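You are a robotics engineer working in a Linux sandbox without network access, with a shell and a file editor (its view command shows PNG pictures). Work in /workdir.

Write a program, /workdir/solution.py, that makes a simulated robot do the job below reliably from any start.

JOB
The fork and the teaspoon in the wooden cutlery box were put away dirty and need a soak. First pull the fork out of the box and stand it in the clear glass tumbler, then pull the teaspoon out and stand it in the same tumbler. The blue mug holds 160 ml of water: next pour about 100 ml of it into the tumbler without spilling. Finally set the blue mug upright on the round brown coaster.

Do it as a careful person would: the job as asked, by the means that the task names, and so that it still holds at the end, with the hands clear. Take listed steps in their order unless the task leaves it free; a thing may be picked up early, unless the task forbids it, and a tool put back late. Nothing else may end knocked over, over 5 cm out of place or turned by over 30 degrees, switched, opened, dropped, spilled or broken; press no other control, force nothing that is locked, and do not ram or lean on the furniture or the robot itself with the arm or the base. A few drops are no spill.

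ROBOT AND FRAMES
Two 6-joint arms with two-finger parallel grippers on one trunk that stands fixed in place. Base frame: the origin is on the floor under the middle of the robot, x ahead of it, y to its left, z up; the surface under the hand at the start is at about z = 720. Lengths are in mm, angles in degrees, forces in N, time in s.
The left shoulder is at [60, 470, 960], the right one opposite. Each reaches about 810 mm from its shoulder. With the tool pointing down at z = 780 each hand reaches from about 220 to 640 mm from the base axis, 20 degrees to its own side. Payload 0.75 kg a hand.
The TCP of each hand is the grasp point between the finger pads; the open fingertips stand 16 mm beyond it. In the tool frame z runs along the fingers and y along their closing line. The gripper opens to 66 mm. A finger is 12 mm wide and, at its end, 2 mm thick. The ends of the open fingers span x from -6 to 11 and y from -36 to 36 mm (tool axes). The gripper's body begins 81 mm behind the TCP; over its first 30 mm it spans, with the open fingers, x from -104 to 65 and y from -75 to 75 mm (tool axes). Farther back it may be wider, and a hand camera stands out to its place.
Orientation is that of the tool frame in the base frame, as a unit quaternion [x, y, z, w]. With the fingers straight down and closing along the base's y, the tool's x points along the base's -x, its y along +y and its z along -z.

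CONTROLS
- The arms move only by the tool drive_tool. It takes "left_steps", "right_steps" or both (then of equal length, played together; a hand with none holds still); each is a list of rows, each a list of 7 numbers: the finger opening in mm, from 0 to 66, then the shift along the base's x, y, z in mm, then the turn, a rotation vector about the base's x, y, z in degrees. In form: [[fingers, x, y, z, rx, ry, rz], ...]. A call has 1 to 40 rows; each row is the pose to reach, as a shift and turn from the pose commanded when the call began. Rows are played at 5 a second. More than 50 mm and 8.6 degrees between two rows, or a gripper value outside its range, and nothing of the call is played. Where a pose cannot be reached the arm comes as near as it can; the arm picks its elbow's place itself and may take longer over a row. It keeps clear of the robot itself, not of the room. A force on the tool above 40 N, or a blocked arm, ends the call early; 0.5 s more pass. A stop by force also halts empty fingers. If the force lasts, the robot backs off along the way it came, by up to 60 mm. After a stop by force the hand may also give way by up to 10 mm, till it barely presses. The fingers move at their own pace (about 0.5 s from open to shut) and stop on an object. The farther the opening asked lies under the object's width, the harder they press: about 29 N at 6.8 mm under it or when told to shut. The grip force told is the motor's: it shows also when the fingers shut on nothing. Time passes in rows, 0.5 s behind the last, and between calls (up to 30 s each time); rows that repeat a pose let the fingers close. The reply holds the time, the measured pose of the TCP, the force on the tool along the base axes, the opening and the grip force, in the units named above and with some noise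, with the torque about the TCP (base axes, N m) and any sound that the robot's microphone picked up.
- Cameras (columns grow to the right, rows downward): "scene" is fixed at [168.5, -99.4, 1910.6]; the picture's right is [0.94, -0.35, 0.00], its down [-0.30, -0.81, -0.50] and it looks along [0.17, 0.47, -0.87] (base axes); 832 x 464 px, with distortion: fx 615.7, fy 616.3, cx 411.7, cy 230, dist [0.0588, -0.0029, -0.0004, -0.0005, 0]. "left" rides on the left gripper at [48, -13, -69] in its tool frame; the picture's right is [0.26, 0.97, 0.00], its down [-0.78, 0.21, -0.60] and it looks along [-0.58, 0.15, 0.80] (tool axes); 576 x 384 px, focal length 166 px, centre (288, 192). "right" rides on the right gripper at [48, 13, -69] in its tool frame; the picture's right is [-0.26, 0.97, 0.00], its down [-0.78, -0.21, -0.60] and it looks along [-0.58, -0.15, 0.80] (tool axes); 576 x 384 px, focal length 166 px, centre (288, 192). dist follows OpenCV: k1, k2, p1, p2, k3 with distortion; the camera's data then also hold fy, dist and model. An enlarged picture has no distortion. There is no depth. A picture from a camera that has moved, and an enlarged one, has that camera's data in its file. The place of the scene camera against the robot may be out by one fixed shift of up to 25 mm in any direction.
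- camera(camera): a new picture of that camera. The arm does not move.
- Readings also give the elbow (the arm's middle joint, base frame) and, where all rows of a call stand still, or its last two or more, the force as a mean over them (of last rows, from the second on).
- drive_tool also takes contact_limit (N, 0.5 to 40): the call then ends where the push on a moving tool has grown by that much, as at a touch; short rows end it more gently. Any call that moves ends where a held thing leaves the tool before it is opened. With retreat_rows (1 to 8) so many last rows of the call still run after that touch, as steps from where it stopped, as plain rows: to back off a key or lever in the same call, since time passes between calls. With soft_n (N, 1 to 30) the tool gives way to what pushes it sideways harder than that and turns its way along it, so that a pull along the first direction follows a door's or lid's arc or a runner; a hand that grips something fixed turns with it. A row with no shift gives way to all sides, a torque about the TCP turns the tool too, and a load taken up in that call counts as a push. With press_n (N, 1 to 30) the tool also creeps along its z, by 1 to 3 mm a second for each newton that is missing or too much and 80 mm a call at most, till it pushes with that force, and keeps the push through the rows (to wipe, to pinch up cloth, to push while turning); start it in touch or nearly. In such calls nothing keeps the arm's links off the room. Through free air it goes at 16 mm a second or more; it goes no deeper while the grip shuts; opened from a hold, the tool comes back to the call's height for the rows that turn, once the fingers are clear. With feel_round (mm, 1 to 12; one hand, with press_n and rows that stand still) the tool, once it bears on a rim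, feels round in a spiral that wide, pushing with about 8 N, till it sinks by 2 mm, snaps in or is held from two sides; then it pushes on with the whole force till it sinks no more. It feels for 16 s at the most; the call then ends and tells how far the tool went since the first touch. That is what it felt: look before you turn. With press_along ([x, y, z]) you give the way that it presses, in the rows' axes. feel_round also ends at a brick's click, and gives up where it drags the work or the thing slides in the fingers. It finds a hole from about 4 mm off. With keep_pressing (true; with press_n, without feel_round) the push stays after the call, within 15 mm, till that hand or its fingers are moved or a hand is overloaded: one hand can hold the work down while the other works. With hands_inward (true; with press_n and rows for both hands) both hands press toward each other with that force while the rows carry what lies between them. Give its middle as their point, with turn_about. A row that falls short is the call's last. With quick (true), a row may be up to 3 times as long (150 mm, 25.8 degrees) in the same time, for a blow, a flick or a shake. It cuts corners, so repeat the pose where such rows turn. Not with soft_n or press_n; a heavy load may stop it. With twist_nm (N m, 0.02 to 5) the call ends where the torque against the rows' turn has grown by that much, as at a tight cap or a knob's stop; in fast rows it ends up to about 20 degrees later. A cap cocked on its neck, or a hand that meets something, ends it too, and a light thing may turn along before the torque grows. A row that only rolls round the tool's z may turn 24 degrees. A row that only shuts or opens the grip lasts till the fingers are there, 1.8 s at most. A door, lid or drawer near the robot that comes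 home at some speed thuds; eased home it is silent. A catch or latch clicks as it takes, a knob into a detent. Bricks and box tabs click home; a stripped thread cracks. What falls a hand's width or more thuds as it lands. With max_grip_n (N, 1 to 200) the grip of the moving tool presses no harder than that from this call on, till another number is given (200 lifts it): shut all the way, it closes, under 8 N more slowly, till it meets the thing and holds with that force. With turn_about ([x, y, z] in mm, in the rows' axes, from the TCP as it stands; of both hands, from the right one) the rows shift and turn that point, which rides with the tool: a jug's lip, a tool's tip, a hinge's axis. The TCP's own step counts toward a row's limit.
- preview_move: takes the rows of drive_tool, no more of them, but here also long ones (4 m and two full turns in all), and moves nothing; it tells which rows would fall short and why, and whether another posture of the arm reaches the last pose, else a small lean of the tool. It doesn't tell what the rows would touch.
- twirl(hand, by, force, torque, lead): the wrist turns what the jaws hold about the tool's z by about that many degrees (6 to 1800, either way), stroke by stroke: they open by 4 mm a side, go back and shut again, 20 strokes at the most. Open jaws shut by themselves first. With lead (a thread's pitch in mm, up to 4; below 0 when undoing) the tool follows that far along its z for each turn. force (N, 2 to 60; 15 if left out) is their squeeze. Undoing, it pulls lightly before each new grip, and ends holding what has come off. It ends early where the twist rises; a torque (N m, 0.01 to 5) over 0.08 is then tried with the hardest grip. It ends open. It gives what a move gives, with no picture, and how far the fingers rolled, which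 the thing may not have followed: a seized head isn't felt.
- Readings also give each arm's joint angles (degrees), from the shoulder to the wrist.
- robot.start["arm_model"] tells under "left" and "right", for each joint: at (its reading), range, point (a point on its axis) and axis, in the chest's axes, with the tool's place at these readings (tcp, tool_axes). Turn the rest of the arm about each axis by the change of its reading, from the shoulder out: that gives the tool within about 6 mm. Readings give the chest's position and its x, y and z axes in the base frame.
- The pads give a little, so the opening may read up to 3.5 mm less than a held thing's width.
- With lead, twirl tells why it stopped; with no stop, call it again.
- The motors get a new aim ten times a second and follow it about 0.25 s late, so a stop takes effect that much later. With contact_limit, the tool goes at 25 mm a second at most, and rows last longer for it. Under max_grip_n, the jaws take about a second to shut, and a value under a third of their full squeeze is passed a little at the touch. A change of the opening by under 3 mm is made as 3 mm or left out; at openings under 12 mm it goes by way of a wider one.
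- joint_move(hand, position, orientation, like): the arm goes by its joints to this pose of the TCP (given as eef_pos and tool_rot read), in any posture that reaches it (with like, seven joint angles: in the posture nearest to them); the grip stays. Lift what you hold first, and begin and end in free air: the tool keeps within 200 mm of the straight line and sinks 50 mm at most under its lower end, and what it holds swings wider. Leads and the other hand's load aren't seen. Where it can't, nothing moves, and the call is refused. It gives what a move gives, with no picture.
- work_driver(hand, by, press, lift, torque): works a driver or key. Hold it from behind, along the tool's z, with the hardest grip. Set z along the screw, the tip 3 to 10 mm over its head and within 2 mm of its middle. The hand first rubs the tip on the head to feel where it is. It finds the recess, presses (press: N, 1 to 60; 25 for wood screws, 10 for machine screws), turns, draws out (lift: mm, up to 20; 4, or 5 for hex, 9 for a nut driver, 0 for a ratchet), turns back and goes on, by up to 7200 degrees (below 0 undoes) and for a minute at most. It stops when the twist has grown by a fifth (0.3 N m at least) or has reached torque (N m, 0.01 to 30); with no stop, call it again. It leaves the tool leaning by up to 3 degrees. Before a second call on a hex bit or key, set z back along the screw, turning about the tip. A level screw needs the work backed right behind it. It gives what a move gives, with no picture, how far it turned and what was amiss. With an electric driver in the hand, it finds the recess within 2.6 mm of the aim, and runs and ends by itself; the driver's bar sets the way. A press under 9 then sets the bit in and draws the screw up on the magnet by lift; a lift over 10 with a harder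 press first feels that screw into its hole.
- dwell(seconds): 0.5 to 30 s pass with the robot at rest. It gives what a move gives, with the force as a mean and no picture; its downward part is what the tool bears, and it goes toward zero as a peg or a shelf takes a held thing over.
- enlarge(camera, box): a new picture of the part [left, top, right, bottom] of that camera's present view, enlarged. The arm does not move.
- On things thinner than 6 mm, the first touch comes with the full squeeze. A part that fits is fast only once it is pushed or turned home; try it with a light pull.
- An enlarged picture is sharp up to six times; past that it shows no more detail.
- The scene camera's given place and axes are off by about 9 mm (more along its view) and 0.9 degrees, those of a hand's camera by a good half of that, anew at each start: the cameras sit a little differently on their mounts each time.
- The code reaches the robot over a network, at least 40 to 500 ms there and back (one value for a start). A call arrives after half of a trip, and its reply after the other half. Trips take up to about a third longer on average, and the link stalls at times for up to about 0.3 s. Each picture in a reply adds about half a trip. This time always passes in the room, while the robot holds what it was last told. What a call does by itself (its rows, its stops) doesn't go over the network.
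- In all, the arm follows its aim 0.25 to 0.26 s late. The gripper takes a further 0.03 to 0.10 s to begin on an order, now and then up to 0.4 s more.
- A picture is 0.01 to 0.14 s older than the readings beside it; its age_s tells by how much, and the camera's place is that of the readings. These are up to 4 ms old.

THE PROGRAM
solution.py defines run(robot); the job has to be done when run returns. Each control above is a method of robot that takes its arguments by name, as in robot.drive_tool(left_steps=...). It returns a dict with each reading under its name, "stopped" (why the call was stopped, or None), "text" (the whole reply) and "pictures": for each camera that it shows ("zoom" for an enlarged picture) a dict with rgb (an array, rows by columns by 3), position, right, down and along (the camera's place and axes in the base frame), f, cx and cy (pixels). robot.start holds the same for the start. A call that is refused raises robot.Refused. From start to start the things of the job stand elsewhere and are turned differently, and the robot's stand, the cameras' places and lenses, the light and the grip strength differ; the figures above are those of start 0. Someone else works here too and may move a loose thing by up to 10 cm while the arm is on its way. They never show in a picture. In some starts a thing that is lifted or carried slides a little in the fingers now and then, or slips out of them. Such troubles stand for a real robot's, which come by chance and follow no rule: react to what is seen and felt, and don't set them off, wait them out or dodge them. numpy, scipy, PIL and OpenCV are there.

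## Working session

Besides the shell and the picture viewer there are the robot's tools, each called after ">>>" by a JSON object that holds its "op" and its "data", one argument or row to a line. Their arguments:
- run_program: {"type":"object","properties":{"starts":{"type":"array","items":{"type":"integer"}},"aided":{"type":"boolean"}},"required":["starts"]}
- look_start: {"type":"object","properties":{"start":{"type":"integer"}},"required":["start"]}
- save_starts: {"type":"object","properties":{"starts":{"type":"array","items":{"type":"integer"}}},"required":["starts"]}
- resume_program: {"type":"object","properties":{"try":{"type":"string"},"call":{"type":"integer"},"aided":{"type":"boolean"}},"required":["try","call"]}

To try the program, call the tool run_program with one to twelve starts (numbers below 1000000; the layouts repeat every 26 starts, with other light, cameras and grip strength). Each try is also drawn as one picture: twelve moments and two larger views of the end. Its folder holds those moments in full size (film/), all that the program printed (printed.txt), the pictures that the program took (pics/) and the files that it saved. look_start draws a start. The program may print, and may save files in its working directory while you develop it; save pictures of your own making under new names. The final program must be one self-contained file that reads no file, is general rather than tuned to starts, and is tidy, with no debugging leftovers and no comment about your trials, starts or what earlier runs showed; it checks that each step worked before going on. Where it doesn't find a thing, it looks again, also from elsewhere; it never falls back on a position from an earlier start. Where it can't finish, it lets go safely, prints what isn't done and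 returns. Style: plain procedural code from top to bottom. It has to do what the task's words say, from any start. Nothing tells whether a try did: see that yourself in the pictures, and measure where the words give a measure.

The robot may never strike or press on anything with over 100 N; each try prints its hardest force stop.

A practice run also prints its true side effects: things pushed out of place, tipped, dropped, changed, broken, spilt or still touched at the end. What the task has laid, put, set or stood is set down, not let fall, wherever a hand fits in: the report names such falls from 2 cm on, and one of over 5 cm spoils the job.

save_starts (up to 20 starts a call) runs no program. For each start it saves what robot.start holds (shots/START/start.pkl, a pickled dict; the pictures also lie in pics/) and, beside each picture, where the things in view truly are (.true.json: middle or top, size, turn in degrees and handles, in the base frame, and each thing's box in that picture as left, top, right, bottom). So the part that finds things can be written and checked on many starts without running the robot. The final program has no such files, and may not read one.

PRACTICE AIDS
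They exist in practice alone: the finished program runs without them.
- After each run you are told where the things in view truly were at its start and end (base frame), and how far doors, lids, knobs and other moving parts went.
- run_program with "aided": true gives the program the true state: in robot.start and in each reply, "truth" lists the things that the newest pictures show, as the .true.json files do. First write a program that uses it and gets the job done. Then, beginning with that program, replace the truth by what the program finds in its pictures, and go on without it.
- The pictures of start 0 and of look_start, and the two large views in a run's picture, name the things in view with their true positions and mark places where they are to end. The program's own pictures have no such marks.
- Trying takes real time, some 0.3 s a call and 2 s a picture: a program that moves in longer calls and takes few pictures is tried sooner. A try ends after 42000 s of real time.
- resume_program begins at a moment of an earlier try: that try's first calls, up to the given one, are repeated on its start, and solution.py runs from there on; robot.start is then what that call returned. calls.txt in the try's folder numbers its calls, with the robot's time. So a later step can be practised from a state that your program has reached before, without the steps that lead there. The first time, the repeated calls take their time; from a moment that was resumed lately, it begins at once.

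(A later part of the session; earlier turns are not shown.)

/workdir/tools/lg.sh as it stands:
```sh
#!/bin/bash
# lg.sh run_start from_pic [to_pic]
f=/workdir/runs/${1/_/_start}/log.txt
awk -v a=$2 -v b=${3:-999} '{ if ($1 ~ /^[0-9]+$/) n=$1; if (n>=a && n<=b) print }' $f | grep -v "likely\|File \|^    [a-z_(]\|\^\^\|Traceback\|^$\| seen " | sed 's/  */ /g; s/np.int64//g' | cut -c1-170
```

>>> {"op": "run_program", "data": {
  "starts": [130,131,133,135,144,147,154,132,134,136,137,138]
}}

```text
start 130: the program ran to its end; ended at 435 s after 218 calls; force stops 0; side effects: none; picture: runs/051_start130/film.png
truly, at the start (base frame, mm): fork middle [621.0, 496.0, 804.0], turned 96.0 degrees; tumbler middle [307.0, 390.0, 766.0], turned -58.0 degrees; teaspoon middle [669.0, 487.0, 784.0], turned -86.0 degrees; mug middle [272.0, 622.0, 767.0], turned 57.0 degrees; coaster middle [447.0, 511.0, 723.0], turned 102.0 degrees; kettle lid middle [416.0, 215.0, 935.0], turned to -0.0 degrees (shut 0.0, open 82.0); kettle middle [394.0, 200.0, 835.0], turned -145.0 degrees; silver pickup picture middle [454.0, -413.0, 720.0], its own corners [[326.0, -317.0, 720.0], [327.0, -512.0, 720.0], [582.0, -510.0, 720.0], [581.0, -315.0, 720.0]], 100% lying open; purple brochure page middle [475.0, -423.0, 720.0], its own corners [[336.0, -530.0, 720.0], [625.0, -516.0, 720.0], [615.0, -316.0, 720.0], [326.0, -331.0, 721.0]], 100% lying open; black pickup picture middle [487.0, -427.0, 721.0], its own corners [[349.0, -546.0, 720.0], [644.0, -518.0, 720.0], [625.0, -309.0, 720.0], [329.0, -337.0, 721.0]], 100% lying open; kettle base middle [418.0, 217.0, 730.0], turned -85.0 degrees; large picture frame middle [475.0, -737.0, 727.0], turned 98.0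 degrees; grey frame glass middle [475.0, -737.0, 727.0], turned 98.0 degrees; spotted backing board middle [475.0, -737.0, 724.0], turned 98.0 degrees
truly, at the end (base frame, mm): fork middle [334.0, 376.0, 809.0], turned -38.0 degrees; tumbler middle [307.0, 391.0, 766.0], turned -58.0 degrees; teaspoon middle [296.0, 399.0, 788.0], turned -59.0 degrees; mug middle [448.0, 497.0, 773.0], turned -55.0 degrees; coaster middle [446.0, 511.0, 723.0], turned 102.0 degrees; kettle lid middle [416.0, 215.0, 935.0], turned to -0.0 degrees (shut 0.0, open 82.0); lid middle [448.0, 777.0, 873.0], turned -75.0 degrees; kettle middle [394.0, 200.0, 835.0], turned -145.0 degrees; silver pickup picture middle [454.0, -413.0, 720.0], its own corners [[326.0, -317.0, 720.0], [327.0, -512.0, 720.0], [582.0, -510.0, 720.0], [581.0, -315.0, 720.0]], 100% lying open
truly, parts that move: kettle lid turns from 0 (shut) to 82 (open) degrees: -0 at the start, -0 to -0 on the way, -0 at the end; kettle switch turns from 0 (shut) to 14 (open) degrees: -0 at the start, -0 to -0 on the way, -0 at the end
The job is done: about 100 ml were poured.

start 131: the program ran to its end; ended at 538 s after 283 calls; force stops 0; side effects: none; picture: runs/051_start131/film.png
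truly, at the start (base frame, mm): fork middle [577.0, -63.0, 804.0], turned 90.0 degrees; tumbler middle [265.0, -172.0, 766.0], turned 53.0 degrees; teaspoon middle [624.0, -77.0, 784.0], turned -92.0 degrees; mug middle [295.0, 115.0, 767.0], turned -154.0 degrees; coaster middle [451.0, -13.0, 723.0], turned -137.0 degrees; lid middle [432.0, 234.0, 873.0], turned -80.0 degrees; coffee jar middle [432.0, 234.0, 801.0], turned -80.0 degrees; kettle lid middle [345.0, -415.0, 935.0], turned to -0.0 degrees (shut 0.0, open 82.0); lid middle [462.0, 374.0, 930.0], turned -90.0 degrees; sugar bowl lid middle [577.0, 193.0, 796.0], turned -70.0 degrees; mug middle [282.0, 346.0, 767.0], turned -90.0 degrees; water bottle middle [462.0, 374.0, 826.0], turned -90.0 degrees; kettle middle [322.0, -428.0, 835.0], turned -150.0 degrees; sugar bowl middle [577.0, 193.0, 752.0], turned -70.0 degrees; lid middle [587.0, 353.0, 827.0], turned -85.0 degrees; cutlery box middle [600.0, -87.0, 767.0], turned -90.0 degrees
truly, at the end (base frame, mm): fork middle [235.0, -160.0, 810.0], turned 177.0 degrees; tumbler middle [265.0, -172.0, 766.0], turned 53.0 degrees; teaspoon middle [279.0, -166.0, 786.0], turned -137.0 degrees; mug middle [462.0, -22.0, 773.0], turned -33.0 degrees; coaster middle [451.0, -14.0, 723.0], turned -137.0 degrees; kettle lid middle [345.0, -415.0, 935.0], turned to -0.0 degrees (shut 0.0, open 82.0); lid middle [462.0, 374.0, 930.0], turned -90.0 degrees; kettle middle [322.0, -428.0, 835.0], turned -150.0 degrees; lid middle [432.0, 234.0, 873.0], turned -80.0 degrees; water bottle middle [462.0, 374.0, 826.0], turned -90.0 degrees; mug middle [282.0, 346.0, 767.0], turned -90.0 degrees; kettle base middle [348.0, -413.0, 730.0], turned -90.0 degrees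; lid middle [587.0, 353.0, 827.0], turned -85.0 degrees; coffee jar middle [432.0, 234.0, 801.0], turned -80.0 degrees
truly, parts that move: kettle lid turns from 0 (shut) to 82 (open) degrees: -0 at the start, -0 to -0 on the way, -0 at the end; kettle switch turns from 0 (shut) to 14 (open) degrees: -0 at the start, -0 to -0 on the way, -0 at the end
Trying again: a move ended early: stopped in row 13 (right hand): the held thing left the tool; the commanded pose is now the measured one.
The job is done: about 109 ml were poured.

start 133: the program ran to its end; ended at 458 s after 238 calls; force stops 0; side effects: none; picture: runs/051_start133/film.png
truly, at the start (base frame, mm): fork middle [623.0, -145.0, 804.0], turned 89.0 degrees; tumbler middle [276.0, -129.0, 766.0], turned 14.0 degrees; teaspoon middle [670.0, -159.0, 784.0], turned -92.0 degrees; mug middle [352.0, 88.0, 767.0], turned -93.0 degrees; coaster middle [416.0, -98.0, 723.0], turned -16.0 degrees; kettle lid middle [390.0, -317.0, 935.0], turned to -0.0 degrees (shut 0.0, open 82.0); lid middle [481.0, 153.0, 873.0], turned -81.0 degrees; kettle middle [366.0, -329.0, 835.0], turned -151.0 degrees; coffee jar middle [481.0, 153.0, 801.0], turned -81.0 degrees; lid middle [513.0, 293.0, 930.0], turned -91.0 degrees; kettle switch middle [300.0, -366.0, 757.0], turned to -0.0 degrees (shut 0.0, open 14.0); kettle base middle [392.0, -314.0, 730.0], turned -91.0 degrees; mug middle [333.0, 268.0, 767.0], turned -91.0 degrees; water bottle middle [513.0, 293.0, 826.0], turned -91.0 degrees; sugar bowl lid middle [626.0, 111.0, 796.0], turned -71.0 degrees; sugar bowl middle [626.0, 111.0, 752.0], turned -71.0 degrees
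truly, at the end (base frame, mm): fork middle [250.0, -146.0, 810.0], turned -165.0 degrees; tumbler middle [276.0, -129.0, 766.0], turned 14.0 degrees; teaspoon middle [285.0, -119.0, 787.0], turned -144.0 degrees; mug middle [433.0, -91.0, 773.0], turned 20.0 degrees; coaster middle [417.0, -97.0, 723.0], turned -16.0 degrees; kettle lid middle [390.0, -317.0, 935.0], turned to -0.0 degrees (shut 0.0, open 82.0); lid middle [513.0, 293.0, 930.0], turned -91.0 degrees; kettle middle [366.0, -329.0, 835.0], turned -151.0 degrees; kettle switch middle [300.0, -366.0, 757.0], turned to -0.0 degrees (shut 0.0, open 14.0); mug middle [333.0, 268.0, 767.0], turned -91.0 degrees; water bottle middle [513.0, 293.0, 826.0], turned -91.0 degrees; kettle base middle [392.0, -314.0, 730.0], turned -91.0 degrees; lid middle [481.0, 153.0, 873.0], turned -81.0 degrees
truly, parts that move: kettle lid turns from 0 (shut) to 82 (open) degrees: -0 at the start, -0 to -0 on the way, -0 at the end; kettle switch turns from 0 (shut) to 14 (open) degrees: -0 at the start, -0 to -0 on the way, -0 at the end
The job is done: about 101 ml were poured.

start 135: the program ran to its end; ended at 487 s after 235 calls; force stops 0; side effects: none; picture: runs/051_start135/film.png
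truly, at the start (base frame, mm): fork middle [602.0, -111.0, 804.0], turned 96.0 degrees; tumbler middle [303.0, -107.0, 766.0], turned -179.0 degrees; teaspoon middle [651.0, -120.0, 784.0], turned -86.0 degrees; mug middle [258.0, 127.0, 767.0], turned -164.0 degrees; coaster middle [413.0, -36.0, 723.0], turned 107.0 degrees; kettle lid middle [396.0, -364.0, 935.0], turned to -0.0 degrees (shut 0.0, open 82.0); lid middle [427.0, 169.0, 873.0], turned -74.0 degrees; coffee jar middle [427.0, 169.0, 801.0], turned -74.0 degrees; lid middle [443.0, 311.0, 930.0], turned -84.0 degrees; kettle middle [374.0, -379.0, 835.0], turned -144.0 degrees; mug middle [267.0, 265.0, 767.0], turned -84.0 degrees; water bottle middle [443.0, 311.0, 826.0], turned -84.0 degrees; kettle switch middle [313.0, -424.0, 757.0], turned to -0.0 degrees (shut 0.0, open 14.0); sugar bowl lid middle [576.0, 144.0, 796.0], turned -64.0 degrees; kettle base middle [399.0, -362.0, 730.0], turned -84.0 degrees; sugar bowl middle [576.0, 144.0, 752.0], turned -64.0 degrees
truly, at the end (base frame, mm): fork middle [292.0, -135.0, 809.0], turned -120.0 degrees; tumbler middle [303.0, -107.0, 766.0], turned -179.0 degrees; teaspoon middle [314.0, -97.0, 788.0], turned -166.0 degrees; mug middle [423.0, -53.0, 773.0], turned -63.0 degrees; coaster middle [413.0, -35.0, 723.0], turned 107.0 degrees; kettle lid middle [396.0, -364.0, 935.0], turned to -0.0 degrees (shut 0.0, open 82.0); lid middle [443.0, 311.0, 930.0], turned -84.0 degrees; kettle middle [374.0, -379.0, 835.0], turned -144.0 degrees; water bottle middle [443.0, 311.0, 826.0], turned -84.0 degrees; lid middle [427.0, 169.0, 873.0], turned -74.0 degrees; mug middle [267.0, 265.0, 767.0], turned -84.0 degrees; kettle base middle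 [399.0, -362.0, 730.0], turned -84.0 degrees
truly, parts that move: kettle lid turns from 0 (shut) to 82 (open) degrees: -0 at the start, -0 to -0 on the way, -0 at the end; kettle switch turns from 0 (shut) to 14 (open) degrees: -0 at the start, -0 to -0 on the way, -0 at the end
The job is done: about 104 ml were poured.

start 144: the program ran to its end; ended at 478 s after 230 calls; force stops 0; side effects: none; picture: runs/051_start144/film.png
truly, at the start (base frame, mm): fork middle [584.0, -160.0, 804.0], turned 92.0 degrees; tumbler middle [326.0, -133.0, 766.0], turned -153.0 degrees; teaspoon middle [631.0, -172.0, 784.0], turned -90.0 degrees; mug middle [243.0, 78.0, 767.0], turned -111.0 degrees; coaster middle [472.0, -159.0, 723.0], turned -55.0 degrees; kettle lid middle [361.0, -400.0, 935.0], turned to -0.0 degrees (shut 0.0, open 82.0); lid middle [428.0, 132.0, 873.0], turned -78.0 degrees; coffee jar middle [428.0, 132.0, 801.0], turned -78.0 degrees; lid middle [453.0, 273.0, 930.0], turned -88.0 degrees; kettle middle [338.0, -413.0, 835.0], turned -148.0 degrees; water bottle middle [453.0, 273.0, 826.0], turned -88.0 degrees; sugar bowl lid middle [574.0, 97.0, 796.0], turned -68.0 degrees; mug middle [274.0, 239.0, 767.0], turned -88.0 degrees; sugar bowl middle [574.0, 97.0, 752.0], turned -68.0 degrees; kettle base middle [364.0, -398.0, 730.0], turned -88.0 degrees; lid middle [579.0, 257.0, 827.0], turned -83.0 degrees
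truly, at the end (base frame, mm): fork middle [319.0, -162.0, 809.0], turned -114.0 degrees; tumbler middle [326.0, -132.0, 766.0], turned -153.0 degrees; teaspoon middle [338.0, -127.0, 787.0], turned -157.0 degrees; mug middle [486.0, -172.0, 773.0], turned -44.0 degrees; coaster middle [472.0, -158.0, 723.0], turned -55.0 degrees; kettle lid middle [361.0, -400.0, 935.0], turned to -0.0 degrees (shut 0.0, open 82.0); lid middle [453.0, 273.0, 930.0], turned -88.0 degrees; kettle middle [338.0, -413.0, 835.0], turned -148.0 degrees; water bottle middle [453.0, 273.0, 826.0], turned -88.0 degrees; kettle base middle [364.0, -398.0, 730.0], turned -88.0 degrees; mug middle [274.0, 239.0, 767.0], turned -88.0 degrees; lid middle [428.0, 132.0, 873.0], turned -78.0 degrees
truly, parts that move: kettle lid turns from 0 (shut) to 82 (open) degrees: -0 at the start, -0 to -0 on the way, -0 at the end; kettle switch turns from 0 (shut) to 14 (open) degrees: -0 at the start, -0 to -0 on the way, -0 at the end
The job is done: about 103 ml were poured.

start 147: the program ran to its end; ended at 519 s after 354 calls; force stops 0; side effects: mug tipped; spilled 159 ml or g; something was spilt; picture: runs/051_start147/film.png
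truly, at the start (base frame, mm): fork middle [586.0, -173.0, 804.0], turned 89.0 degrees; tumbler middle [234.0, -227.0, 766.0], turned 61.0 degrees; teaspoon middle [633.0, -188.0, 784.0], turned -93.0 degrees; mug middle [283.0, 47.0, 767.0], turned -177.0 degrees; coaster middle [459.0, -63.0, 723.0], turned 52.0 degrees; kettle lid middle [350.0, -432.0, 935.0], turned to -0.0 degrees (shut 0.0, open 82.0); lid middle [448.0, 126.0, 873.0], turned -81.0 degrees; coffee jar middle [448.0, 126.0, 801.0], turned -81.0 degrees; lid middle [481.0, 265.0, 930.0], turned -91.0 degrees; kettle middle [326.0, -444.0, 835.0], turned -151.0 degrees; mug middle [301.0, 242.0, 767.0], turned -91.0 degrees; water bottle middle [481.0, 265.0, 826.0], turned -91.0 degrees; sugar bowl lid middle [592.0, 83.0, 796.0], turned -71.0 degrees; kettle base middle [352.0, -430.0, 730.0], turned -91.0 degrees; sugar bowl middle [592.0, 83.0, 752.0], turned -71.0 degrees; lid middle [606.0, 242.0, 827.0], turned -86.0 degrees
truly, at the end (base frame, mm): fork middle [208.0, -243.0, 809.0], turned -139.0 degrees; tumbler middle [234.0, -227.0, 766.0], turned 61.0 degrees; teaspoon middle [237.0, -213.0, 788.0], turned -88.0 degrees; mug middle [274.0, -80.0, 751.0], turned 154.0 degrees; coaster middle [459.0, -63.0, 723.0], turned 52.0 degrees; kettle lid middle [350.0, -432.0, 935.0], turned to -0.0 degrees (shut 0.0, open 82.0); kettle middle [326.0, -444.0, 835.0], turned -151.0 degrees; lid middle [481.0, 265.0, 930.0], turned -91.0 degrees; kettle base middle [352.0, -430.0, 730.0], turned -91.0 degrees; water bottle middle [481.0, 265.0, 826.0], turned -91.0 degrees; mug middle [301.0, 242.0, 767.0], turned -91.0 degrees
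truly, parts that move: kettle lid turns from 0 (shut) to 82 (open) degrees: -0 at the start, -0 to -0 on the way, -0 at the end; kettle switch turns from 0 (shut) to 14 (open) degrees: -0 at the start, -0 to -0 on the way, -0 at the end
Trying again: a move ended early: stopped in row 9 (right hand): the held thing left the tool; the commanded pose is now the measured one.
Trying again: the mug was not found.
Trying again: the mug was not found.
Trying again: the mug was not found.
Trying again: the mug was not found.
Stopping, since the mug was not found. Not done: pour the water, set the mug on the coaster, confirm the result.

start 154: the program ran to its end; ended at 513 s after 262 calls; force stops 0; side effects: none; picture: runs/051_start154/film.png
truly, at the start (base frame, mm): fork middle [609.0, -156.0, 804.0], turned 90.0 degrees; tumbler middle [339.0, -121.0, 766.0], turned 136.0 degrees; teaspoon middle [656.0, -170.0, 784.0], turned -92.0 degrees; mug middle [269.0, 114.0, 767.0], turned -86.0 degrees; coaster middle [479.0, 24.0, 723.0], turned 177.0 degrees; lid middle [463.0, 140.0, 873.0], turned -80.0 degrees; kettle lid middle [378.0, -316.0, 935.0], turned to -0.0 degrees (shut 0.0, open 82.0); coffee jar middle [463.0, 140.0, 801.0], turned -80.0 degrees; lid middle [493.0, 280.0, 930.0], turned -90.0 degrees; mug middle [313.0, 253.0, 767.0], turned -90.0 degrees; water bottle middle [493.0, 280.0, 826.0], turned -90.0 degrees; kettle middle [355.0, -328.0, 835.0], turned -150.0 degrees; sugar bowl lid middle [608.0, 100.0, 796.0], turned -70.0 degrees; sugar bowl middle [608.0, 100.0, 752.0], turned -70.0 degrees; lid middle [618.0, 260.0, 827.0], turned -85.0 degrees; kettle base middle [381.0, -314.0, 730.0], turned -90.0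 degrees
truly, at the end (base frame, mm): fork middle [333.0, -154.0, 809.0], turned -120.0 degrees; tumbler middle [339.0, -121.0, 766.0], turned 136.0 degrees; teaspoon middle [344.0, -108.0, 787.0], turned -125.0 degrees; mug middle [482.0, 44.0, 773.0], turned 69.0 degrees; coaster middle [479.0, 24.0, 723.0], turned 177.0 degrees; kettle lid middle [378.0, -316.0, 935.0], turned to -0.0 degrees (shut 0.0, open 82.0); lid middle [493.0, 280.0, 930.0], turned -90.0 degrees; kettle middle [355.0, -328.0, 835.0], turned -150.0 degrees; kettle switch middle [289.0, -366.0, 757.0], turned to -0.0 degrees (shut 0.0, open 14.0); mug middle [313.0, 253.0, 767.0], turned -90.0 degrees; water bottle middle [493.0, 280.0, 826.0], turned -90.0 degrees; kettle base middle [381.0, -314.0, 730.0], turned -90.0 degrees; lid middle [463.0, 140.0, 873.0], turned -80.0 degrees
truly, parts that move: kettle lid turns from 0 (shut) to 82 (open) degrees: -0 at the start, -0 to -0 on the way, -0 at the end; kettle switch turns from 0 (shut) to 14 (open) degrees: -0 at the start, -0 to -0 on the way, -0 at the end
The job is done: about 101 ml were poured.

start 132: the program ran to its end; ended at 371 s after 188 calls; force stops 0; side effects: none; picture: runs/051_start132/film.png
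truly, at the start (base frame, mm): fork middle [588.0, -307.0, 804.0], turned 85.0 degrees; tumbler middle [276.0, -310.0, 766.0], turned 177.0 degrees; teaspoon middle [634.0, -325.0, 784.0], turned -97.0 degrees; mug middle [330.0, -91.0, 767.0], turned -180.0 degrees; coaster middle [459.0, -224.0, 723.0], turned -176.0 degrees; kettle lid middle [339.0, -493.0, 935.0], turned to -0.0 degrees (shut 0.0, open 82.0); kettle middle [315.0, -504.0, 835.0], turned -155.0 degrees; kettle base middle [342.0, -491.0, 730.0], turned -95.0 degrees; lid middle [513.0, 138.0, 930.0], turned -95.0 degrees; water bottle middle [513.0, 138.0, 826.0], turned -95.0 degrees
truly, at the end (base frame, mm): fork middle [254.0, -329.0, 809.0], turned -148.0 degrees; tumbler middle [276.0, -310.0, 766.0], turned 177.0 degrees; teaspoon middle [280.0, -296.0, 788.0], turned -126.0 degrees; mug middle [478.0, -231.0, 773.0], turned -19.0 degrees; coaster middle [459.0, -224.0, 723.0], turned -176.0 degrees; kettle lid middle [339.0, -493.0, 935.0], turned to -0.0 degrees (shut 0.0, open 82.0); kettle middle [315.0, -504.0, 835.0], turned -155.0 degrees; kettle base middle [342.0, -491.0, 730.0], turned -95.0 degrees; lid middle [513.0, 138.0, 930.0], turned -95.0 degrees
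truly, parts that move: kettle lid turns from 0 (shut) to 82 (open) degrees: -0 at the start, -0 to -0 on the way, -0 at the end; kettle switch turns from 0 (shut) to 14 (open) degrees: -0 at the start, -0 to -0 on the way, -0 at the end
The job is done: about 100 ml were poured.

start 134: the program ran to its end; ended at 354 s after 188 calls; force stops 0; side effects: none; picture: runs/051_start134/film.png
truly, at the start (base frame, mm): fork middle [584.0, -274.0, 804.0], turned 86.0 degrees; tumbler middle [260.0, -237.0, 766.0], turned 40.0 degrees; teaspoon middle [630.0, -292.0, 784.0], turned -96.0 degrees; mug middle [258.0, -11.0, 767.0], turned -73.0 degrees; coaster middle [425.0, -271.0, 723.0], turned 150.0 degrees; kettle lid middle [336.0, -489.0, 935.0], turned to -0.0 degrees (shut 0.0, open 82.0); kettle middle [312.0, -500.0, 835.0], turned -155.0 degrees; lid middle [503.0, 170.0, 930.0], turned -95.0 degrees; kettle base middle [339.0, -487.0, 730.0], turned -95.0 degrees; water bottle middle [503.0, 170.0, 826.0], turned -95.0 degrees; mug middle [322.0, 156.0, 767.0], turned -95.0 degrees; cutlery box middle [606.0, -300.0, 767.0], turned -95.0 degrees
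truly, at the end (base frame, mm): fork middle [240.0, -260.0, 808.0], turned -133.0 degrees; tumbler middle [260.0, -237.0, 766.0], turned 40.0 degrees; teaspoon middle [264.0, -224.0, 788.0], turned -131.0 degrees; mug middle [444.0, -272.0, 773.0], turned 0.0 degrees; coaster middle [426.0, -271.0, 723.0], turned 150.0 degrees; kettle lid middle [336.0, -489.0, 935.0], turned to -0.0 degrees (shut 0.0, open 82.0); kettle middle [312.0, -500.0, 835.0], turned -155.0 degrees; kettle switch middle [243.0, -533.0, 757.0], turned to -0.0 degrees (shut 0.0, open 14.0); kettle base middle [339.0, -487.0, 730.0], turned -95.0 degrees; lid middle [503.0, 170.0, 930.0], turned -95.0 degrees
truly, parts that move: kettle lid turns from 0 (shut) to 82 (open) degrees: -0 at the start, -0 to -0 on the way, -0 at the end; kettle switch turns from 0 (shut) to 14 (open) degrees: -0 at the start, -0 to -0 on the way, -0 at the end
The job is done: about 109 ml were poured.

start 136: the program ran to its end; ended at 688 s after 321 calls; force stops 0; side effects: spilled 3 ml or g; fork is still touched; something was spilt; picture: runs/051_start136/film.png
truly, at the start (base frame, mm): fork middle [565.0, -181.0, 804.0], turned 96.0 degrees; tumbler middle [332.0, -227.0, 766.0], turned 113.0 degrees; teaspoon middle [613.0, -189.0, 784.0], turned -86.0 degrees; mug middle [280.0, -48.0, 767.0], turned 100.0 degrees; coaster middle [400.0, -64.0, 723.0], turned 87.0 degrees; lid middle [390.0, 99.0, 873.0], turned -74.0 degrees; coffee jar middle [390.0, 99.0, 801.0], turned -74.0 degrees; kettle lid middle [357.0, -411.0, 935.0], turned to -0.0 degrees (shut 0.0, open 82.0); lid middle [405.0, 241.0, 930.0], turned -84.0 degrees; mug middle [229.0, 195.0, 767.0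], turned -84.0 degrees; water bottle middle [405.0, 241.0, 826.0], turned -84.0 degrees; sugar bowl lid middle [538.0, 74.0, 796.0], turned -64.0 degrees; sugar bowl middle [538.0, 74.0, 752.0], turned -64.0 degrees; lid middle [532.0, 234.0, 827.0], turned -79.0 degrees; kettle middle [335.0, -426.0, 835.0], turned -144.0 degrees; tea tin middle [532.0, 234.0, 776.0], turned -79.0 degrees
truly, at the end (base frame, mm): fork middle [362.0, -432.0, 1129.0], turned -149.0 degrees; tumbler middle [332.0, -227.0, 766.0], turned 113.0 degrees; teaspoon middle [613.0, -188.0, 784.0], turned -86.0 degrees; mug middle [280.0, -48.0, 767.0], turned 100.0 degrees; coaster middle [400.0, -64.0, 723.0], turned 87.0 degrees; kettle lid middle [384.0, -423.0, 938.0], turned to -0.0 degrees (shut 0.0, open 82.0); lid middle [405.0, 241.0, 930.0], turned -84.0 degrees; kettle middle [369.0, -441.0, 838.0], turned -137.0 degrees; kettle switch middle [317.0, -493.0, 758.0], turned to -0.0 degrees (shut 0.0, open 14.0); water bottle middle [405.0, 241.0, 826.0], turned -84.0 degrees; kettle base middle [360.0, -415.0, 730.0], turned -82.0 degrees
truly, parts that move: kettle lid turns from 0 (shut) to 82 (open) degrees: -0 at the start, -0 to -0 on the way, -0 at the end; kettle switch turns from 0 (shut) to 14 (open) degrees: -0 at the start, -0 to -0 on the way, -0 at the end
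Trying again: the fork is not in the fingers.
Trying again: the fork was not found.
Trying again: the fork was not found.
Trying again: the fork was not found.
Trying again: the fork was not found.
Stopping, since the fork was not found. Not done: stand the fork, stand the teaspoon, pour the water, set the mug on the coaster, confirm the result.

start 137: the program ran to its end; ended at 366 s after 196 calls; force stops 0; side effects: none; picture: runs/051_start137/film.png
truly, at the start (base frame, mm): fork middle [609.0, -193.0, 804.0], turned 95.0 degrees; tumbler middle [295.0, -243.0, 766.0], turned 10.0 degrees; teaspoon middle [657.0, -203.0, 784.0], turned -87.0 degrees; mug middle [297.0, 37.0, 767.0], turned 111.0 degrees; coaster middle [485.0, -207.0, 723.0], turned 12.0 degrees; lid middle [441.0, 91.0, 873.0], turned -76.0 degrees; kettle lid middle [398.0, -456.0, 935.0], turned to -0.0 degrees (shut 0.0, open 82.0); coffee jar middle [441.0, 91.0, 801.0], turned -76.0 degrees; lid middle [460.0, 233.0, 930.0], turned -86.0 degrees; water bottle middle [460.0, 233.0, 826.0], turned -86.0 degrees; mug middle [283.0, 192.0, 767.0], turned -86.0 degrees; sugar bowl lid middle [589.0, 63.0, 796.0], turned -66.0 degrees; kettle middle [376.0, -470.0, 835.0], turned -146.0 degrees; sugar bowl middle [589.0, 63.0, 752.0], turned -66.0 degrees; lid middle [586.0, 223.0, 827.0], turned -81.0 degrees; tea tin middle [586.0, 223.0, 776.0], turned -81.0 degrees
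truly, at the end (base frame, mm): fork middle [303.0, -214.0, 809.0], turned 78.0 degrees; tumbler middle [295.0, -243.0, 766.0], turned 10.0 degrees; teaspoon middle [312.0, -247.0, 789.0], turned -157.0 degrees; mug middle [500.0, -217.0, 773.0], turned -42.0 degrees; coaster middle [485.0, -207.0, 723.0], turned 12.0 degrees; kettle lid middle [398.0, -456.0, 935.0], turned to -0.0 degrees (shut 0.0, open 82.0); kettle middle [376.0, -470.0, 835.0], turned -146.0 degrees; lid middle [460.0, 233.0, 930.0], turned -86.0 degrees; kettle base middle [401.0, -453.0, 730.0], turned -86.0 degrees; water bottle middle [460.0, 233.0, 826.0], turned -86.0 degrees
truly, parts that move: kettle lid turns from 0 (shut) to 82 (open) degrees: -0 at the start, -0 to -0 on the way, -0 at the end; kettle switch turns from 0 (shut) to 14 (open) degrees: -0 at the start, -0 to -0 on the way, -0 at the end
The job is done: about 102 ml were poured.

start 138: the program ran to its end; ended at 370 s after 195 calls; force stops 0; side effects: none; picture: runs/051_start138/film.png
truly, at the start (base frame, mm): fork middle [572.0, -134.0, 804.0], turned 85.0 degrees; tumbler middle [451.0, -161.0, 766.0], turned 78.0 degrees; teaspoon middle [617.0, -152.0, 784.0], turned -97.0 degrees; mug middle [276.0, -6.0, 767.0], turned -66.0 degrees; coaster middle [429.0, -10.0, 723.0], turned 136.0 degrees; lid middle [454.0, 174.0, 873.0], turned -85.0 degrees; coffee jar middle [454.0, 174.0, 801.0], turned -85.0 degrees; lid middle [496.0, 311.0, 930.0], turned -95.0 degrees; kettle lid middle [313.0, -454.0, 935.0], turned to -0.0 degrees (shut 0.0, open 82.0); sugar bowl lid middle [594.0, 121.0, 796.0], turned -75.0 degrees; mug middle [315.0, 300.0, 767.0], turned -95.0 degrees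; water bottle middle [496.0, 311.0, 826.0], turned -95.0 degrees; sugar bowl middle [594.0, 121.0, 752.0], turned -75.0 degrees; lid middle [619.0, 280.0, 827.0], turned -90.0 degrees; kettle middle [289.0, -466.0, 835.0], turned -151.0 degrees; tea tin middle [619.0, 280.0, 776.0], turned -90.0 degrees
truly, at the end (base frame, mm): fork middle [429.0, -181.0, 809.0], turned -146.0 degrees; tumbler middle [451.0, -161.0, 766.0], turned 78.0 degrees; teaspoon middle [467.0, -162.0, 787.0], turned 147.0 degrees; mug middle [419.0, -25.0, 773.0], turned -113.0 degrees; coaster middle [428.0, -10.0, 723.0], turned 136.0 degrees; kettle lid middle [313.0, -454.0, 935.0], turned to -0.0 degrees (shut 0.0, open 82.0); lid middle [496.0, 311.0, 930.0], turned -95.0 degrees; kettle middle [289.0, -466.0, 835.0], turned -151.0 degrees; mug middle [315.0, 300.0, 767.0], turned -95.0 degrees; kettle base middle [314.0, -446.0, 730.0], turned -95.0 degrees; water bottle middle [496.0, 311.0, 826.0], turned -95.0 degrees; lid middle [454.0, 174.0, 873.0], turned -85.0 degrees
truly, parts that move: kettle lid turns from 0 (shut) to 82 (open) degrees: -0 at the start, -0 to -0 on the way, -0 at the end; kettle switch turns from 0 (shut) to 14 (open) degrees: -0 at the start, -0 to -0 on the way, -0 at the end
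The job is done: about 103 ml were poured.
```

```bash
cd /workdir; cp -r src src_ctx9; bash tools/lg.sh 051_136 0 | cut -c1-220 | head -120
```

```text
 1 c26 t36 hand [0.5799999833106995, 0.550000011920929, 0.33000001311302185]
 8 c29 t44 measure box 0.67 [ 599.2 -221.5 720. ] moved [ 19.2 -31.5 -0. ] [0. 0. 4.8] [ 0.1 0. -4.7 0.6 -1.6 0.5]
 9 c32 t49 measure box 0.68 [ 599.1 -212.6 720. ] moved [ 0.6 8.9 -0. ] [0. 0. 0.9] [ 0.3 -0.4 -4.4 0.4 -2.7 0.9]
 10 c35 t55 measure box 0.68 [ 595. -212.5 720. ] moved [-4.1 0.5 0. ] [-0. 0. -0.2] [ 0.2 -0.2 -4.4 0.2 -2.5 0.9]
 11 c38 t60 measure box 0.69 [ 598.8 -212.6 720. ] moved [ 3.7 -0.5 0. ] [ 0. 0. -0.4] [-0. -0.1 -4.3 0.2 -2.2 -0. ]
 12 c41 t68 measure coaster 0.74 [408.2 -71.9 722.8] moved [ 2.2 -1.9 2.8] [0.5 0. 0. ] 
 13 c44 t73 measure mug 0.78 [289.7 -72.7 726.6] moved [-2.3 -2.7 6.6] [0.6 0.4 0. ] 
 14 c47 t78 measure tumbler 0.61 [ 335.6 -234.9 720.9] moved [-4.4 -2.9 0.9] [ 0.7 0.1 -0. ] 
 15 c51 t84 measure box 0.67 [ 596.3 -212.9 719.6] moved [-2.5 -0. -0.4] [0.2 0.4 0. ] [-0. -0.1 -4.3 0.2 -2.2 -0. ]
 16 c54 t91 measure box 0.64 [ 596.8 -216.4 719.6] moved [-0.4 -3.3 0.1] [0.6 0.4 0.4] [-0. -0.1 -4.3 0.2 -2.2 -0. ]
 17 c54 t91 grasp fork [ 43.5 44.5 67.2 -35.5 55.2 -124.9] steep 56.0
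 17 c56 t93 piece fork 0.48 [ 565.4 -139.1 864.3] moved [-0.3 0.7 1.7] [-0.4 0.2 2.7] 
 18 c58 t98 slid [1.2 0.1 0.7]
 18 c60 t102 lifted 2.4 29.9 [-1.4 1.1 -1.8]
 18 c62 t103 held fork 0.55 [ 1.6 -0.6 3.7] moved [-1.6 0. -2. ] [ 2.6 -1.8 5.4] 
 19 c62 t103 borne [0.07, -0.03, -0.15, -0.32]
 19 c62 t103 plan stand the fork 148.0
 19 c65 t111 measure tumbler 0.70 [ 337. -237.3 724. ] moved [ 1.2 -1.2 3.1] [0.2 0.1 0. ] 
 20 c65 t111 plan stand the fork 148.0
 20 c68 t116 measure tumbler 0.58 [ 337.1 -236.9 723.7] moved [-0.1 0.7 -0.3] [ 0.2 -0.2 -0. ] 
 21 c70 t117 held fork 0.39 [2.2 0.2 4.4] moved [ 0.9 -0.9 -0. ] [-1.9 4.9 -2.5] 
 22 c70 t117 borne [0.09, -0.11, -0.04, -0.11]
 22 c70 t117 retry the fork is not in the fingers
 22 c73 t122 measure box 0.72 [ 599.7 -215. 719.2] moved [ 2.4 2.1 -0.4] [-0.3 0.4 -0.9] [-0. -0.1 -4.3 0.2 -2.2 -0. ]
 23 c75 t123 piece fork 0.27 [ 532.2 -138.6 860.4] moved [-33.4 4.4 -2.3] [ -2.5 -13. 15.6] 
 24 c78 t130 piece fork 0.39 [ 550.9 -194.6 730.2] moved [0. 0. 0.] [0. 0. 0.] 
 25 c81 t139 piece fork 0.39 [ 398.7 -186. 728.8] moved [0. 0. 0.] [0. 0. 0.] 
 26 c84 t148 piece fork 0.43 [ 546.4 -194.4 729.7] moved [0. 0. 0.] [0. 0. 0.] 
 27 c87 t153 measure tumbler 0.77 [ 337.7 -237.1 722.3] moved [ 1. 0. -1.3] [-0.2 0. 0. ] 
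 28 c92 t161 measure tumbler 0.79 [ 334.6 -238. 721.8] moved [-3. -1.1 -0.5] [-0.5 0.5 0. ] 
 29 c94 t162 piece fork 0.29 [ 311.1 -165.1 887.1] moved [0. 0. 0.] [0. 0. 0.] 
 30 c94 t162 piece fork 0.28 [ 315.7 -163.4 885.9] moved [-4.6 -1.8 0.9] [0.6 2.3 6.4] 
 31 c97 t169 measure tumbler 0.66 [ 338.5 -236.4 723.5] moved [3. 0.8 1.7] [ 0.3 -0.6 0. ] 
 32 c102 t177 measure tumbler 0.74 [ 337.7 -233.2 722.8] moved [ 0.2 3.8 -0.7] [ 0.8 -0.6 0. ] 
 33 c104 t178 piece fork 0.18 [ 275.5 -192.6 896.2] moved [ 2.3 -4.5 3.5] [ 3.3 10.6 -5.2] 
 34 c104 t178 piece fork 0.37 [ 277.8 -197.8 898.6] moved [0. 0. 0.] [0. 0. 0.] 
 35 c107 t185 piece fork 0.45 [505.1 62.2 727.8] moved [0. 0. 0.] [0. 0. 0.] 
 36 c111 t201 piece fork 0.41 [183.9 84.5 728.9] moved [0. 0. 0.] [0. 0. 0.] 
 37 c114 t212 piece fork 0.46 [ 545.5 -503.7 730.4] moved [0. 0. 0.] [0. 0. 0.] 
 38 c117 t221 piece fork 0.68 [ 472.2 -539.7 729.6] moved [0. 0. 0.] [0. 0. 0.] 
 39 c120 t230 piece fork 0.60 [ 319.1 -553.2 729.7] moved [0. 0. 0.] [0. 0. 0.] 
 40 c120 t230 retry the fork was not found
 40 c123 t236 measure box 0.69 [ 598.4 -215.7 719.5] moved [-2.1 -1.1 0.3] [-0.2 0.5 0.1] [-0. -0.1 -4.3 0.2 -2.2 -0. ]
 41 c125 t238 piece fork 0.14 [ 555.8 -127.9 864.2] moved [-13.4 9.5 2. ] [ 0.1 4.8 18.8] 
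 42 c128 t244 piece fork 0.45 [ 576.6 -298.1 727.2] moved [0. 0. 0.] [0. 0. 0.] 
 43 c131 t253 piece fork 0.43 [ 398.2 -183.8 729. ] moved [0. 0. 0.] [0. 0. 0.] 
 44 c134 t262 piece fork 0.30 [ 550.7 -296.2 729.8] moved [0. 0. 0.] [0. 0. 0.] 
 45 c137 t266 measure tumbler 0.77 [ 337.8 -237.3 722.4] moved [ 1. -2.8 -0.4] [-0.3 0. 0. ] 
 46 c142 t274 measure tumbler 0.77 [ 334.1 -238. 722.1] moved [-3.7 -1.2 -0.4] [-0.6 0.7 -0. ] 
 47 c144 t275 piece fork 0.31 [ 294. -317.3 880.7] moved [0. 0. 0.] [0. 0. 0.] 
 48 c144 t275 piece fork 0.27 [ 293.2 -309.1 881. ] moved [ 6. -5.5 -0.9] [ 0.9 -3.9 -10.8] 
 49 c147 t282 measure tumbler 0.64 [ 338.4 -236.5 723.8] moved [3.2 0.7 1.8] [ 0.3 -0.7 -0. ] 
 50 c152 t291 measure tumbler 0.74 [ 338.1 -232.9 722.4] moved [ 0.7 4. -1.4] [ 0.9 -0.6 0. ] 
 51 c154 t292 piece fork 0.20 [ 269.8 -176.8 888.4] moved [-14.8 7. -5.4] [ -4.4 -13.1 9.7] 
 52 c154 t292 piece fork 0.37 [ 284.1 -185. 893.5] moved [0. 0. 0.] [0. 0. 0.] 
 53 c157 t299 piece fork 0.45 [505.9 62.4 727. ] moved [0. 0. 0.] [0. 0. 0.] 
 54 c161 t314 piece fork 0.39 [ 198.2 -202.5 728.8] moved [0. 0. 0.] [0. 0. 0.] 
 55 c164 t325 piece fork 0.45 [ 550. -495.4 730.6] moved [0. 0. 0.] [0. 0. 0.] 
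 56 c167 t334 piece fork 0.67 [ 486.3 -544.3 729.1] moved [0. 0. 0.] [0. 0. 0.] 
 57 c170 t343 piece fork 0.59 [ 333.2 -552.3 729.5] moved [0. 0. 0.] [0. 0. 0.] 
 58 c170 t343 retry the fork was not found
 58 c173 t349 measure box 0.69 [ 598. -215.4 719.7] moved [-1.1 0.1 0.2] [-0.1 0.5 0. ] [-0. -0.1 -4.3 0.2 -2.2 -0. ]
 59 c175 t351 piece fork 0.19 [ 542.9 -134.7 860.3] moved [-25.3 4.7 -2.2] [ 1.2 1.6 38.2] 
 60 c178 t357 piece fork 0.42 [ 548.6 -215.3 730.4] moved [0. 0. 0.] [0. 0. 0.] 
 61 c181 t366 piece fork 0.45 [ 378.8 -162.6 730.2] moved [0. 0. 0.] [0. 0. 0.] 
 62 c184 t375 piece fork 0.21 [ 434.4 -302.6 730.5] moved [0. 0. 0.] [0. 0. 0.] 
 63 c187 t379 measure tumbler 0.80 [ 337.7 -237.4 722.7] moved [ 0.5 -3.1 0.4] [-0.2 0.1 -0. ] 
 64 c192 t387 measure tumbler 0.78 [ 334.4 -237.8 721.6] moved [-3.4 -0.7 -1.1] [-0.5 0.7 -0. ] 
 65 c194 t388 piece fork 0.31 [ 296.1 -315.7 867.2] moved [-0.7 -1.8 0.1] [0.8 2.4 1.1] 
 66 c194 t388 piece fork 0.39 [ 295. -317.2 867.1] moved [0. 0. 0.] [0. 0. 0.] 
 67 c197 t395 measure tumbler 0.64 [ 338.2 -236.9 723.4] moved [2.8 0. 1.8] [ 0. -0.5 0. ] 
 68 c202 t403 measure tumbler 0.75 [ 338. -233. 722.1] moved [ 0.6 4. -1.3] [ 0.9 -0.7 0. ] 
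 69 c204 t404 piece fork 0.27 [ 275.7 -185.6 895.1] moved [ 1.5 -3.6 4.4] [ 1.7 7.8 -8. ] 
 70 c204 t404 piece fork 0.36 [ 277.1 -191.1 896.3] moved [0. 0. 0.] [0. 0. 0.] 
 71 c207 t411 piece fork 0.44 [506.2 63. 726.6] moved [0. 0. 0.] [0. 0. 0.] 
 72 c211 t427 piece fork 0.38 [263.7 186.3 729.3] moved [0. 0. 0.] [0. 0. 0.] 
 73 c214 t438 piece fork 0.52 [ 468.7 -444.4 730.4] moved [0. 0. 0.] [0. 0. 0.] 
 74 c217 t446 piece fork 0.70 [ 491.5 -537.6 727.6] moved [0. 0. 0.] [0. 0. 0.] 
 75 c220 t455 piece fork 0.58 [ 331.6 -552.5 729.7] moved [0. 0. 0.] [0. 0. 0.] 
 76 c220 t455 retry the fork was not found
 76 c223 t462 measure box 0.67 [ 597.9 -215.5 719.5] moved [-0.9 -0.3 -0.2] [-0.2 0.5 -0.1] [-0. -0.1 -4.3 0.2 -2.2 -0. ]
 77 c225 t463 piece fork 0.14 [ 557.7 -129. 865. ] moved [-9.7 8.9 2.3] [ 0.9 2.1 10.4] 
 78 c228 t469 piece fork 0.57 [ 615.1 -297.8 730. ] moved [0. 0. 0.] [0. 0. 0.] 
 79 c231 t479 piece fork 0.37 [349. -39. 728.2] moved [0. 0. 0.] [0. 0. 0.] 
 80 c234 t488 piece fork 0.24 [ 587.6 -450.1 729.8] moved [0. 0. 0.] [0. 0. 0.] 
 81 c237 t494 measure tumbler 0.79 [ 337.9 -237.2 722.1] moved [ 1. -2.9 -0. ] [-0.2 -0.1 0. ] 
 82 c242 t501 measure tumbler 0.75 [ 334.4 -238.1 721.4] moved [-3.3 -1.2 -0.7] [-0.5 0.5 0. ] 
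 83 c244 t502 piece fork 0.32 [ 293.8 -319.6 880.5] moved [0. 0. 0.] [0. 0. 0.] 
 84 c244 t502 piece fork 0.31 [ 293. -311.4 880.7] moved [ 6. -5.5 -1.2] [ 2. -0.4 -0.3] 
 85 c247 t509 measure tumbler 0.64 [ 338.3 -236.6 723.6] moved [3.1 0.6 2.1] [ 0.1 -0.5 0. ] 
 86 c252 t517 measure tumbler 0.73 [ 337.6 -232.9 722.8] moved [ 0.1 3.9 -0.8] [ 0.9 -0.4 0. ] 
 87 c254 t519 piece fork 0.24 [ 272.7 -183.5 886.1] moved [ 8.8 -3.6 3.6] [ 2.7 11.6 -8.3] 
 88 c254 t519 piece fork 0.41 [ 280.8 -188.5 889.4] moved [0. 0. 0.] [0. 0. 0.] 
 89 c257 t525 piece fork 0.45 [506.4 62.1 726.3] moved [0. 0. 0.] [0. 0. 0.] 
 90 c261 t541 piece fork 0.44 [350.6 220.4 730.4] moved [0. 0. 0.] [0. 0. 0.] 
 91 c264 t553 piece fork 0.49 [ 473.4 -452. 729.6] moved [0. 0. 0.] [0. 0. 0.] 
 92 c267 t561 piece fork 0.63 [ 376.4 -555.3 729.4] moved [0. 0. 0.] [0. 0. 0.] 
 93 c270 t571 piece fork 0.56 [ 367.6 -544.7 730. ] moved [0. 0. 0.] [0. 0. 0.] 
 94 c270 t571 retry the fork was not found
 94 c273 t576 measure box 0.72 [ 596. -210.8 719.9] moved [-2.2 4.5 0.5] [0.2 0.3 0.3] [-0. -0.1 -4.3 0.2 -2.2 -0. ]
 95 c275 t578 piece fork 0.25 [ 556.7 -139.6 861.3] moved [-11.6 -1.8 -1.2] [ -1.7 -13. 19.4] 
 96 c278 t586 piece fork 0.41 [ 546.3 -201.2 729.2] moved [0. 0. 0.] [0. 0. 0.] 
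 97 c281 t595 piece fork 0.46 [ 352.8 -136.9 729.1] moved [0. 0. 0.] [0. 0. 0.] 
 98 c284 t604 piece fork 0.35 [ 395.6 -289. 729.5] moved [0. 0. 0.] [0. 0. 0.] 
 99 c287 t608 measure tumbler 0.76 [ 338. -237.1 722. ] moved [ 1.1 -2.7 -0.8] [-0.1 -0.1 0. ] 
100 c292 t615 measure tumbler 0.79 [ 334.2 -238. 721.8] moved [-3.7 -1.1 -0.2] [-0.6 0.6 -0. ] 
101 c294 t617 piece fork 0.31 [ 294.2 -319.9 881. ] moved [0. 0. 0.] [0. 0. 0.] 
102 c294 t617 piece fork 0.31 [ 293.6 -313.4 880. ] moved [ 4.2 -4.7 -1.9] [ 1.6 -4.7 -3.9] 
103 c297 t623 measure tumbler 0.65 [ 338.4 -236.5 723.5] moved [3.3 0.6 1.7] [ 0.3 -0.6 0. ] 
104 c302 t632 measure tumbler 0.73 [ 337.9 -233.2 722.5] moved [ 0.4 3.8 -1. ] [ 0.7 -0.6 0. ] 
105 c304 t633 piece fork 0.34 [ 278.6 -168.8 869.1] moved [0. 0. 0.] [0. 0. 0.] 
106 c304 t633 piece fork 0.32 [ 296.3 -159.6 874.7] moved [20. 3.8 -3.9] [ -3.2 10.9 -12.8] 
107 c307 t640 piece fork 0.44 [508.7 64.5 729.8] moved [0. 0. 0.] [0. 0. 0.] 
108 c311 t655 piece fork 0.42 [350.7 220.7 730.9] moved [0. 0. 0.] [0. 0. 0.] 
109 c314 t666 piece fork 0.60 [ 472.1 -453.4 729.2] moved [0. 0. 0.] [0. 0. 0.] 
110 c317 t674 piece fork 0.68 [ 487.7 -544.1 729.8] moved [0. 0. 0.] [0. 0. 0.] 
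111 c320 t684 piece fork 0.56 [ 486.9 -538.2 729.2] moved [0. 0. 0.] [0. 0. 0.] 
112 c320 t684 stop the fork was not found
cpu 172
```

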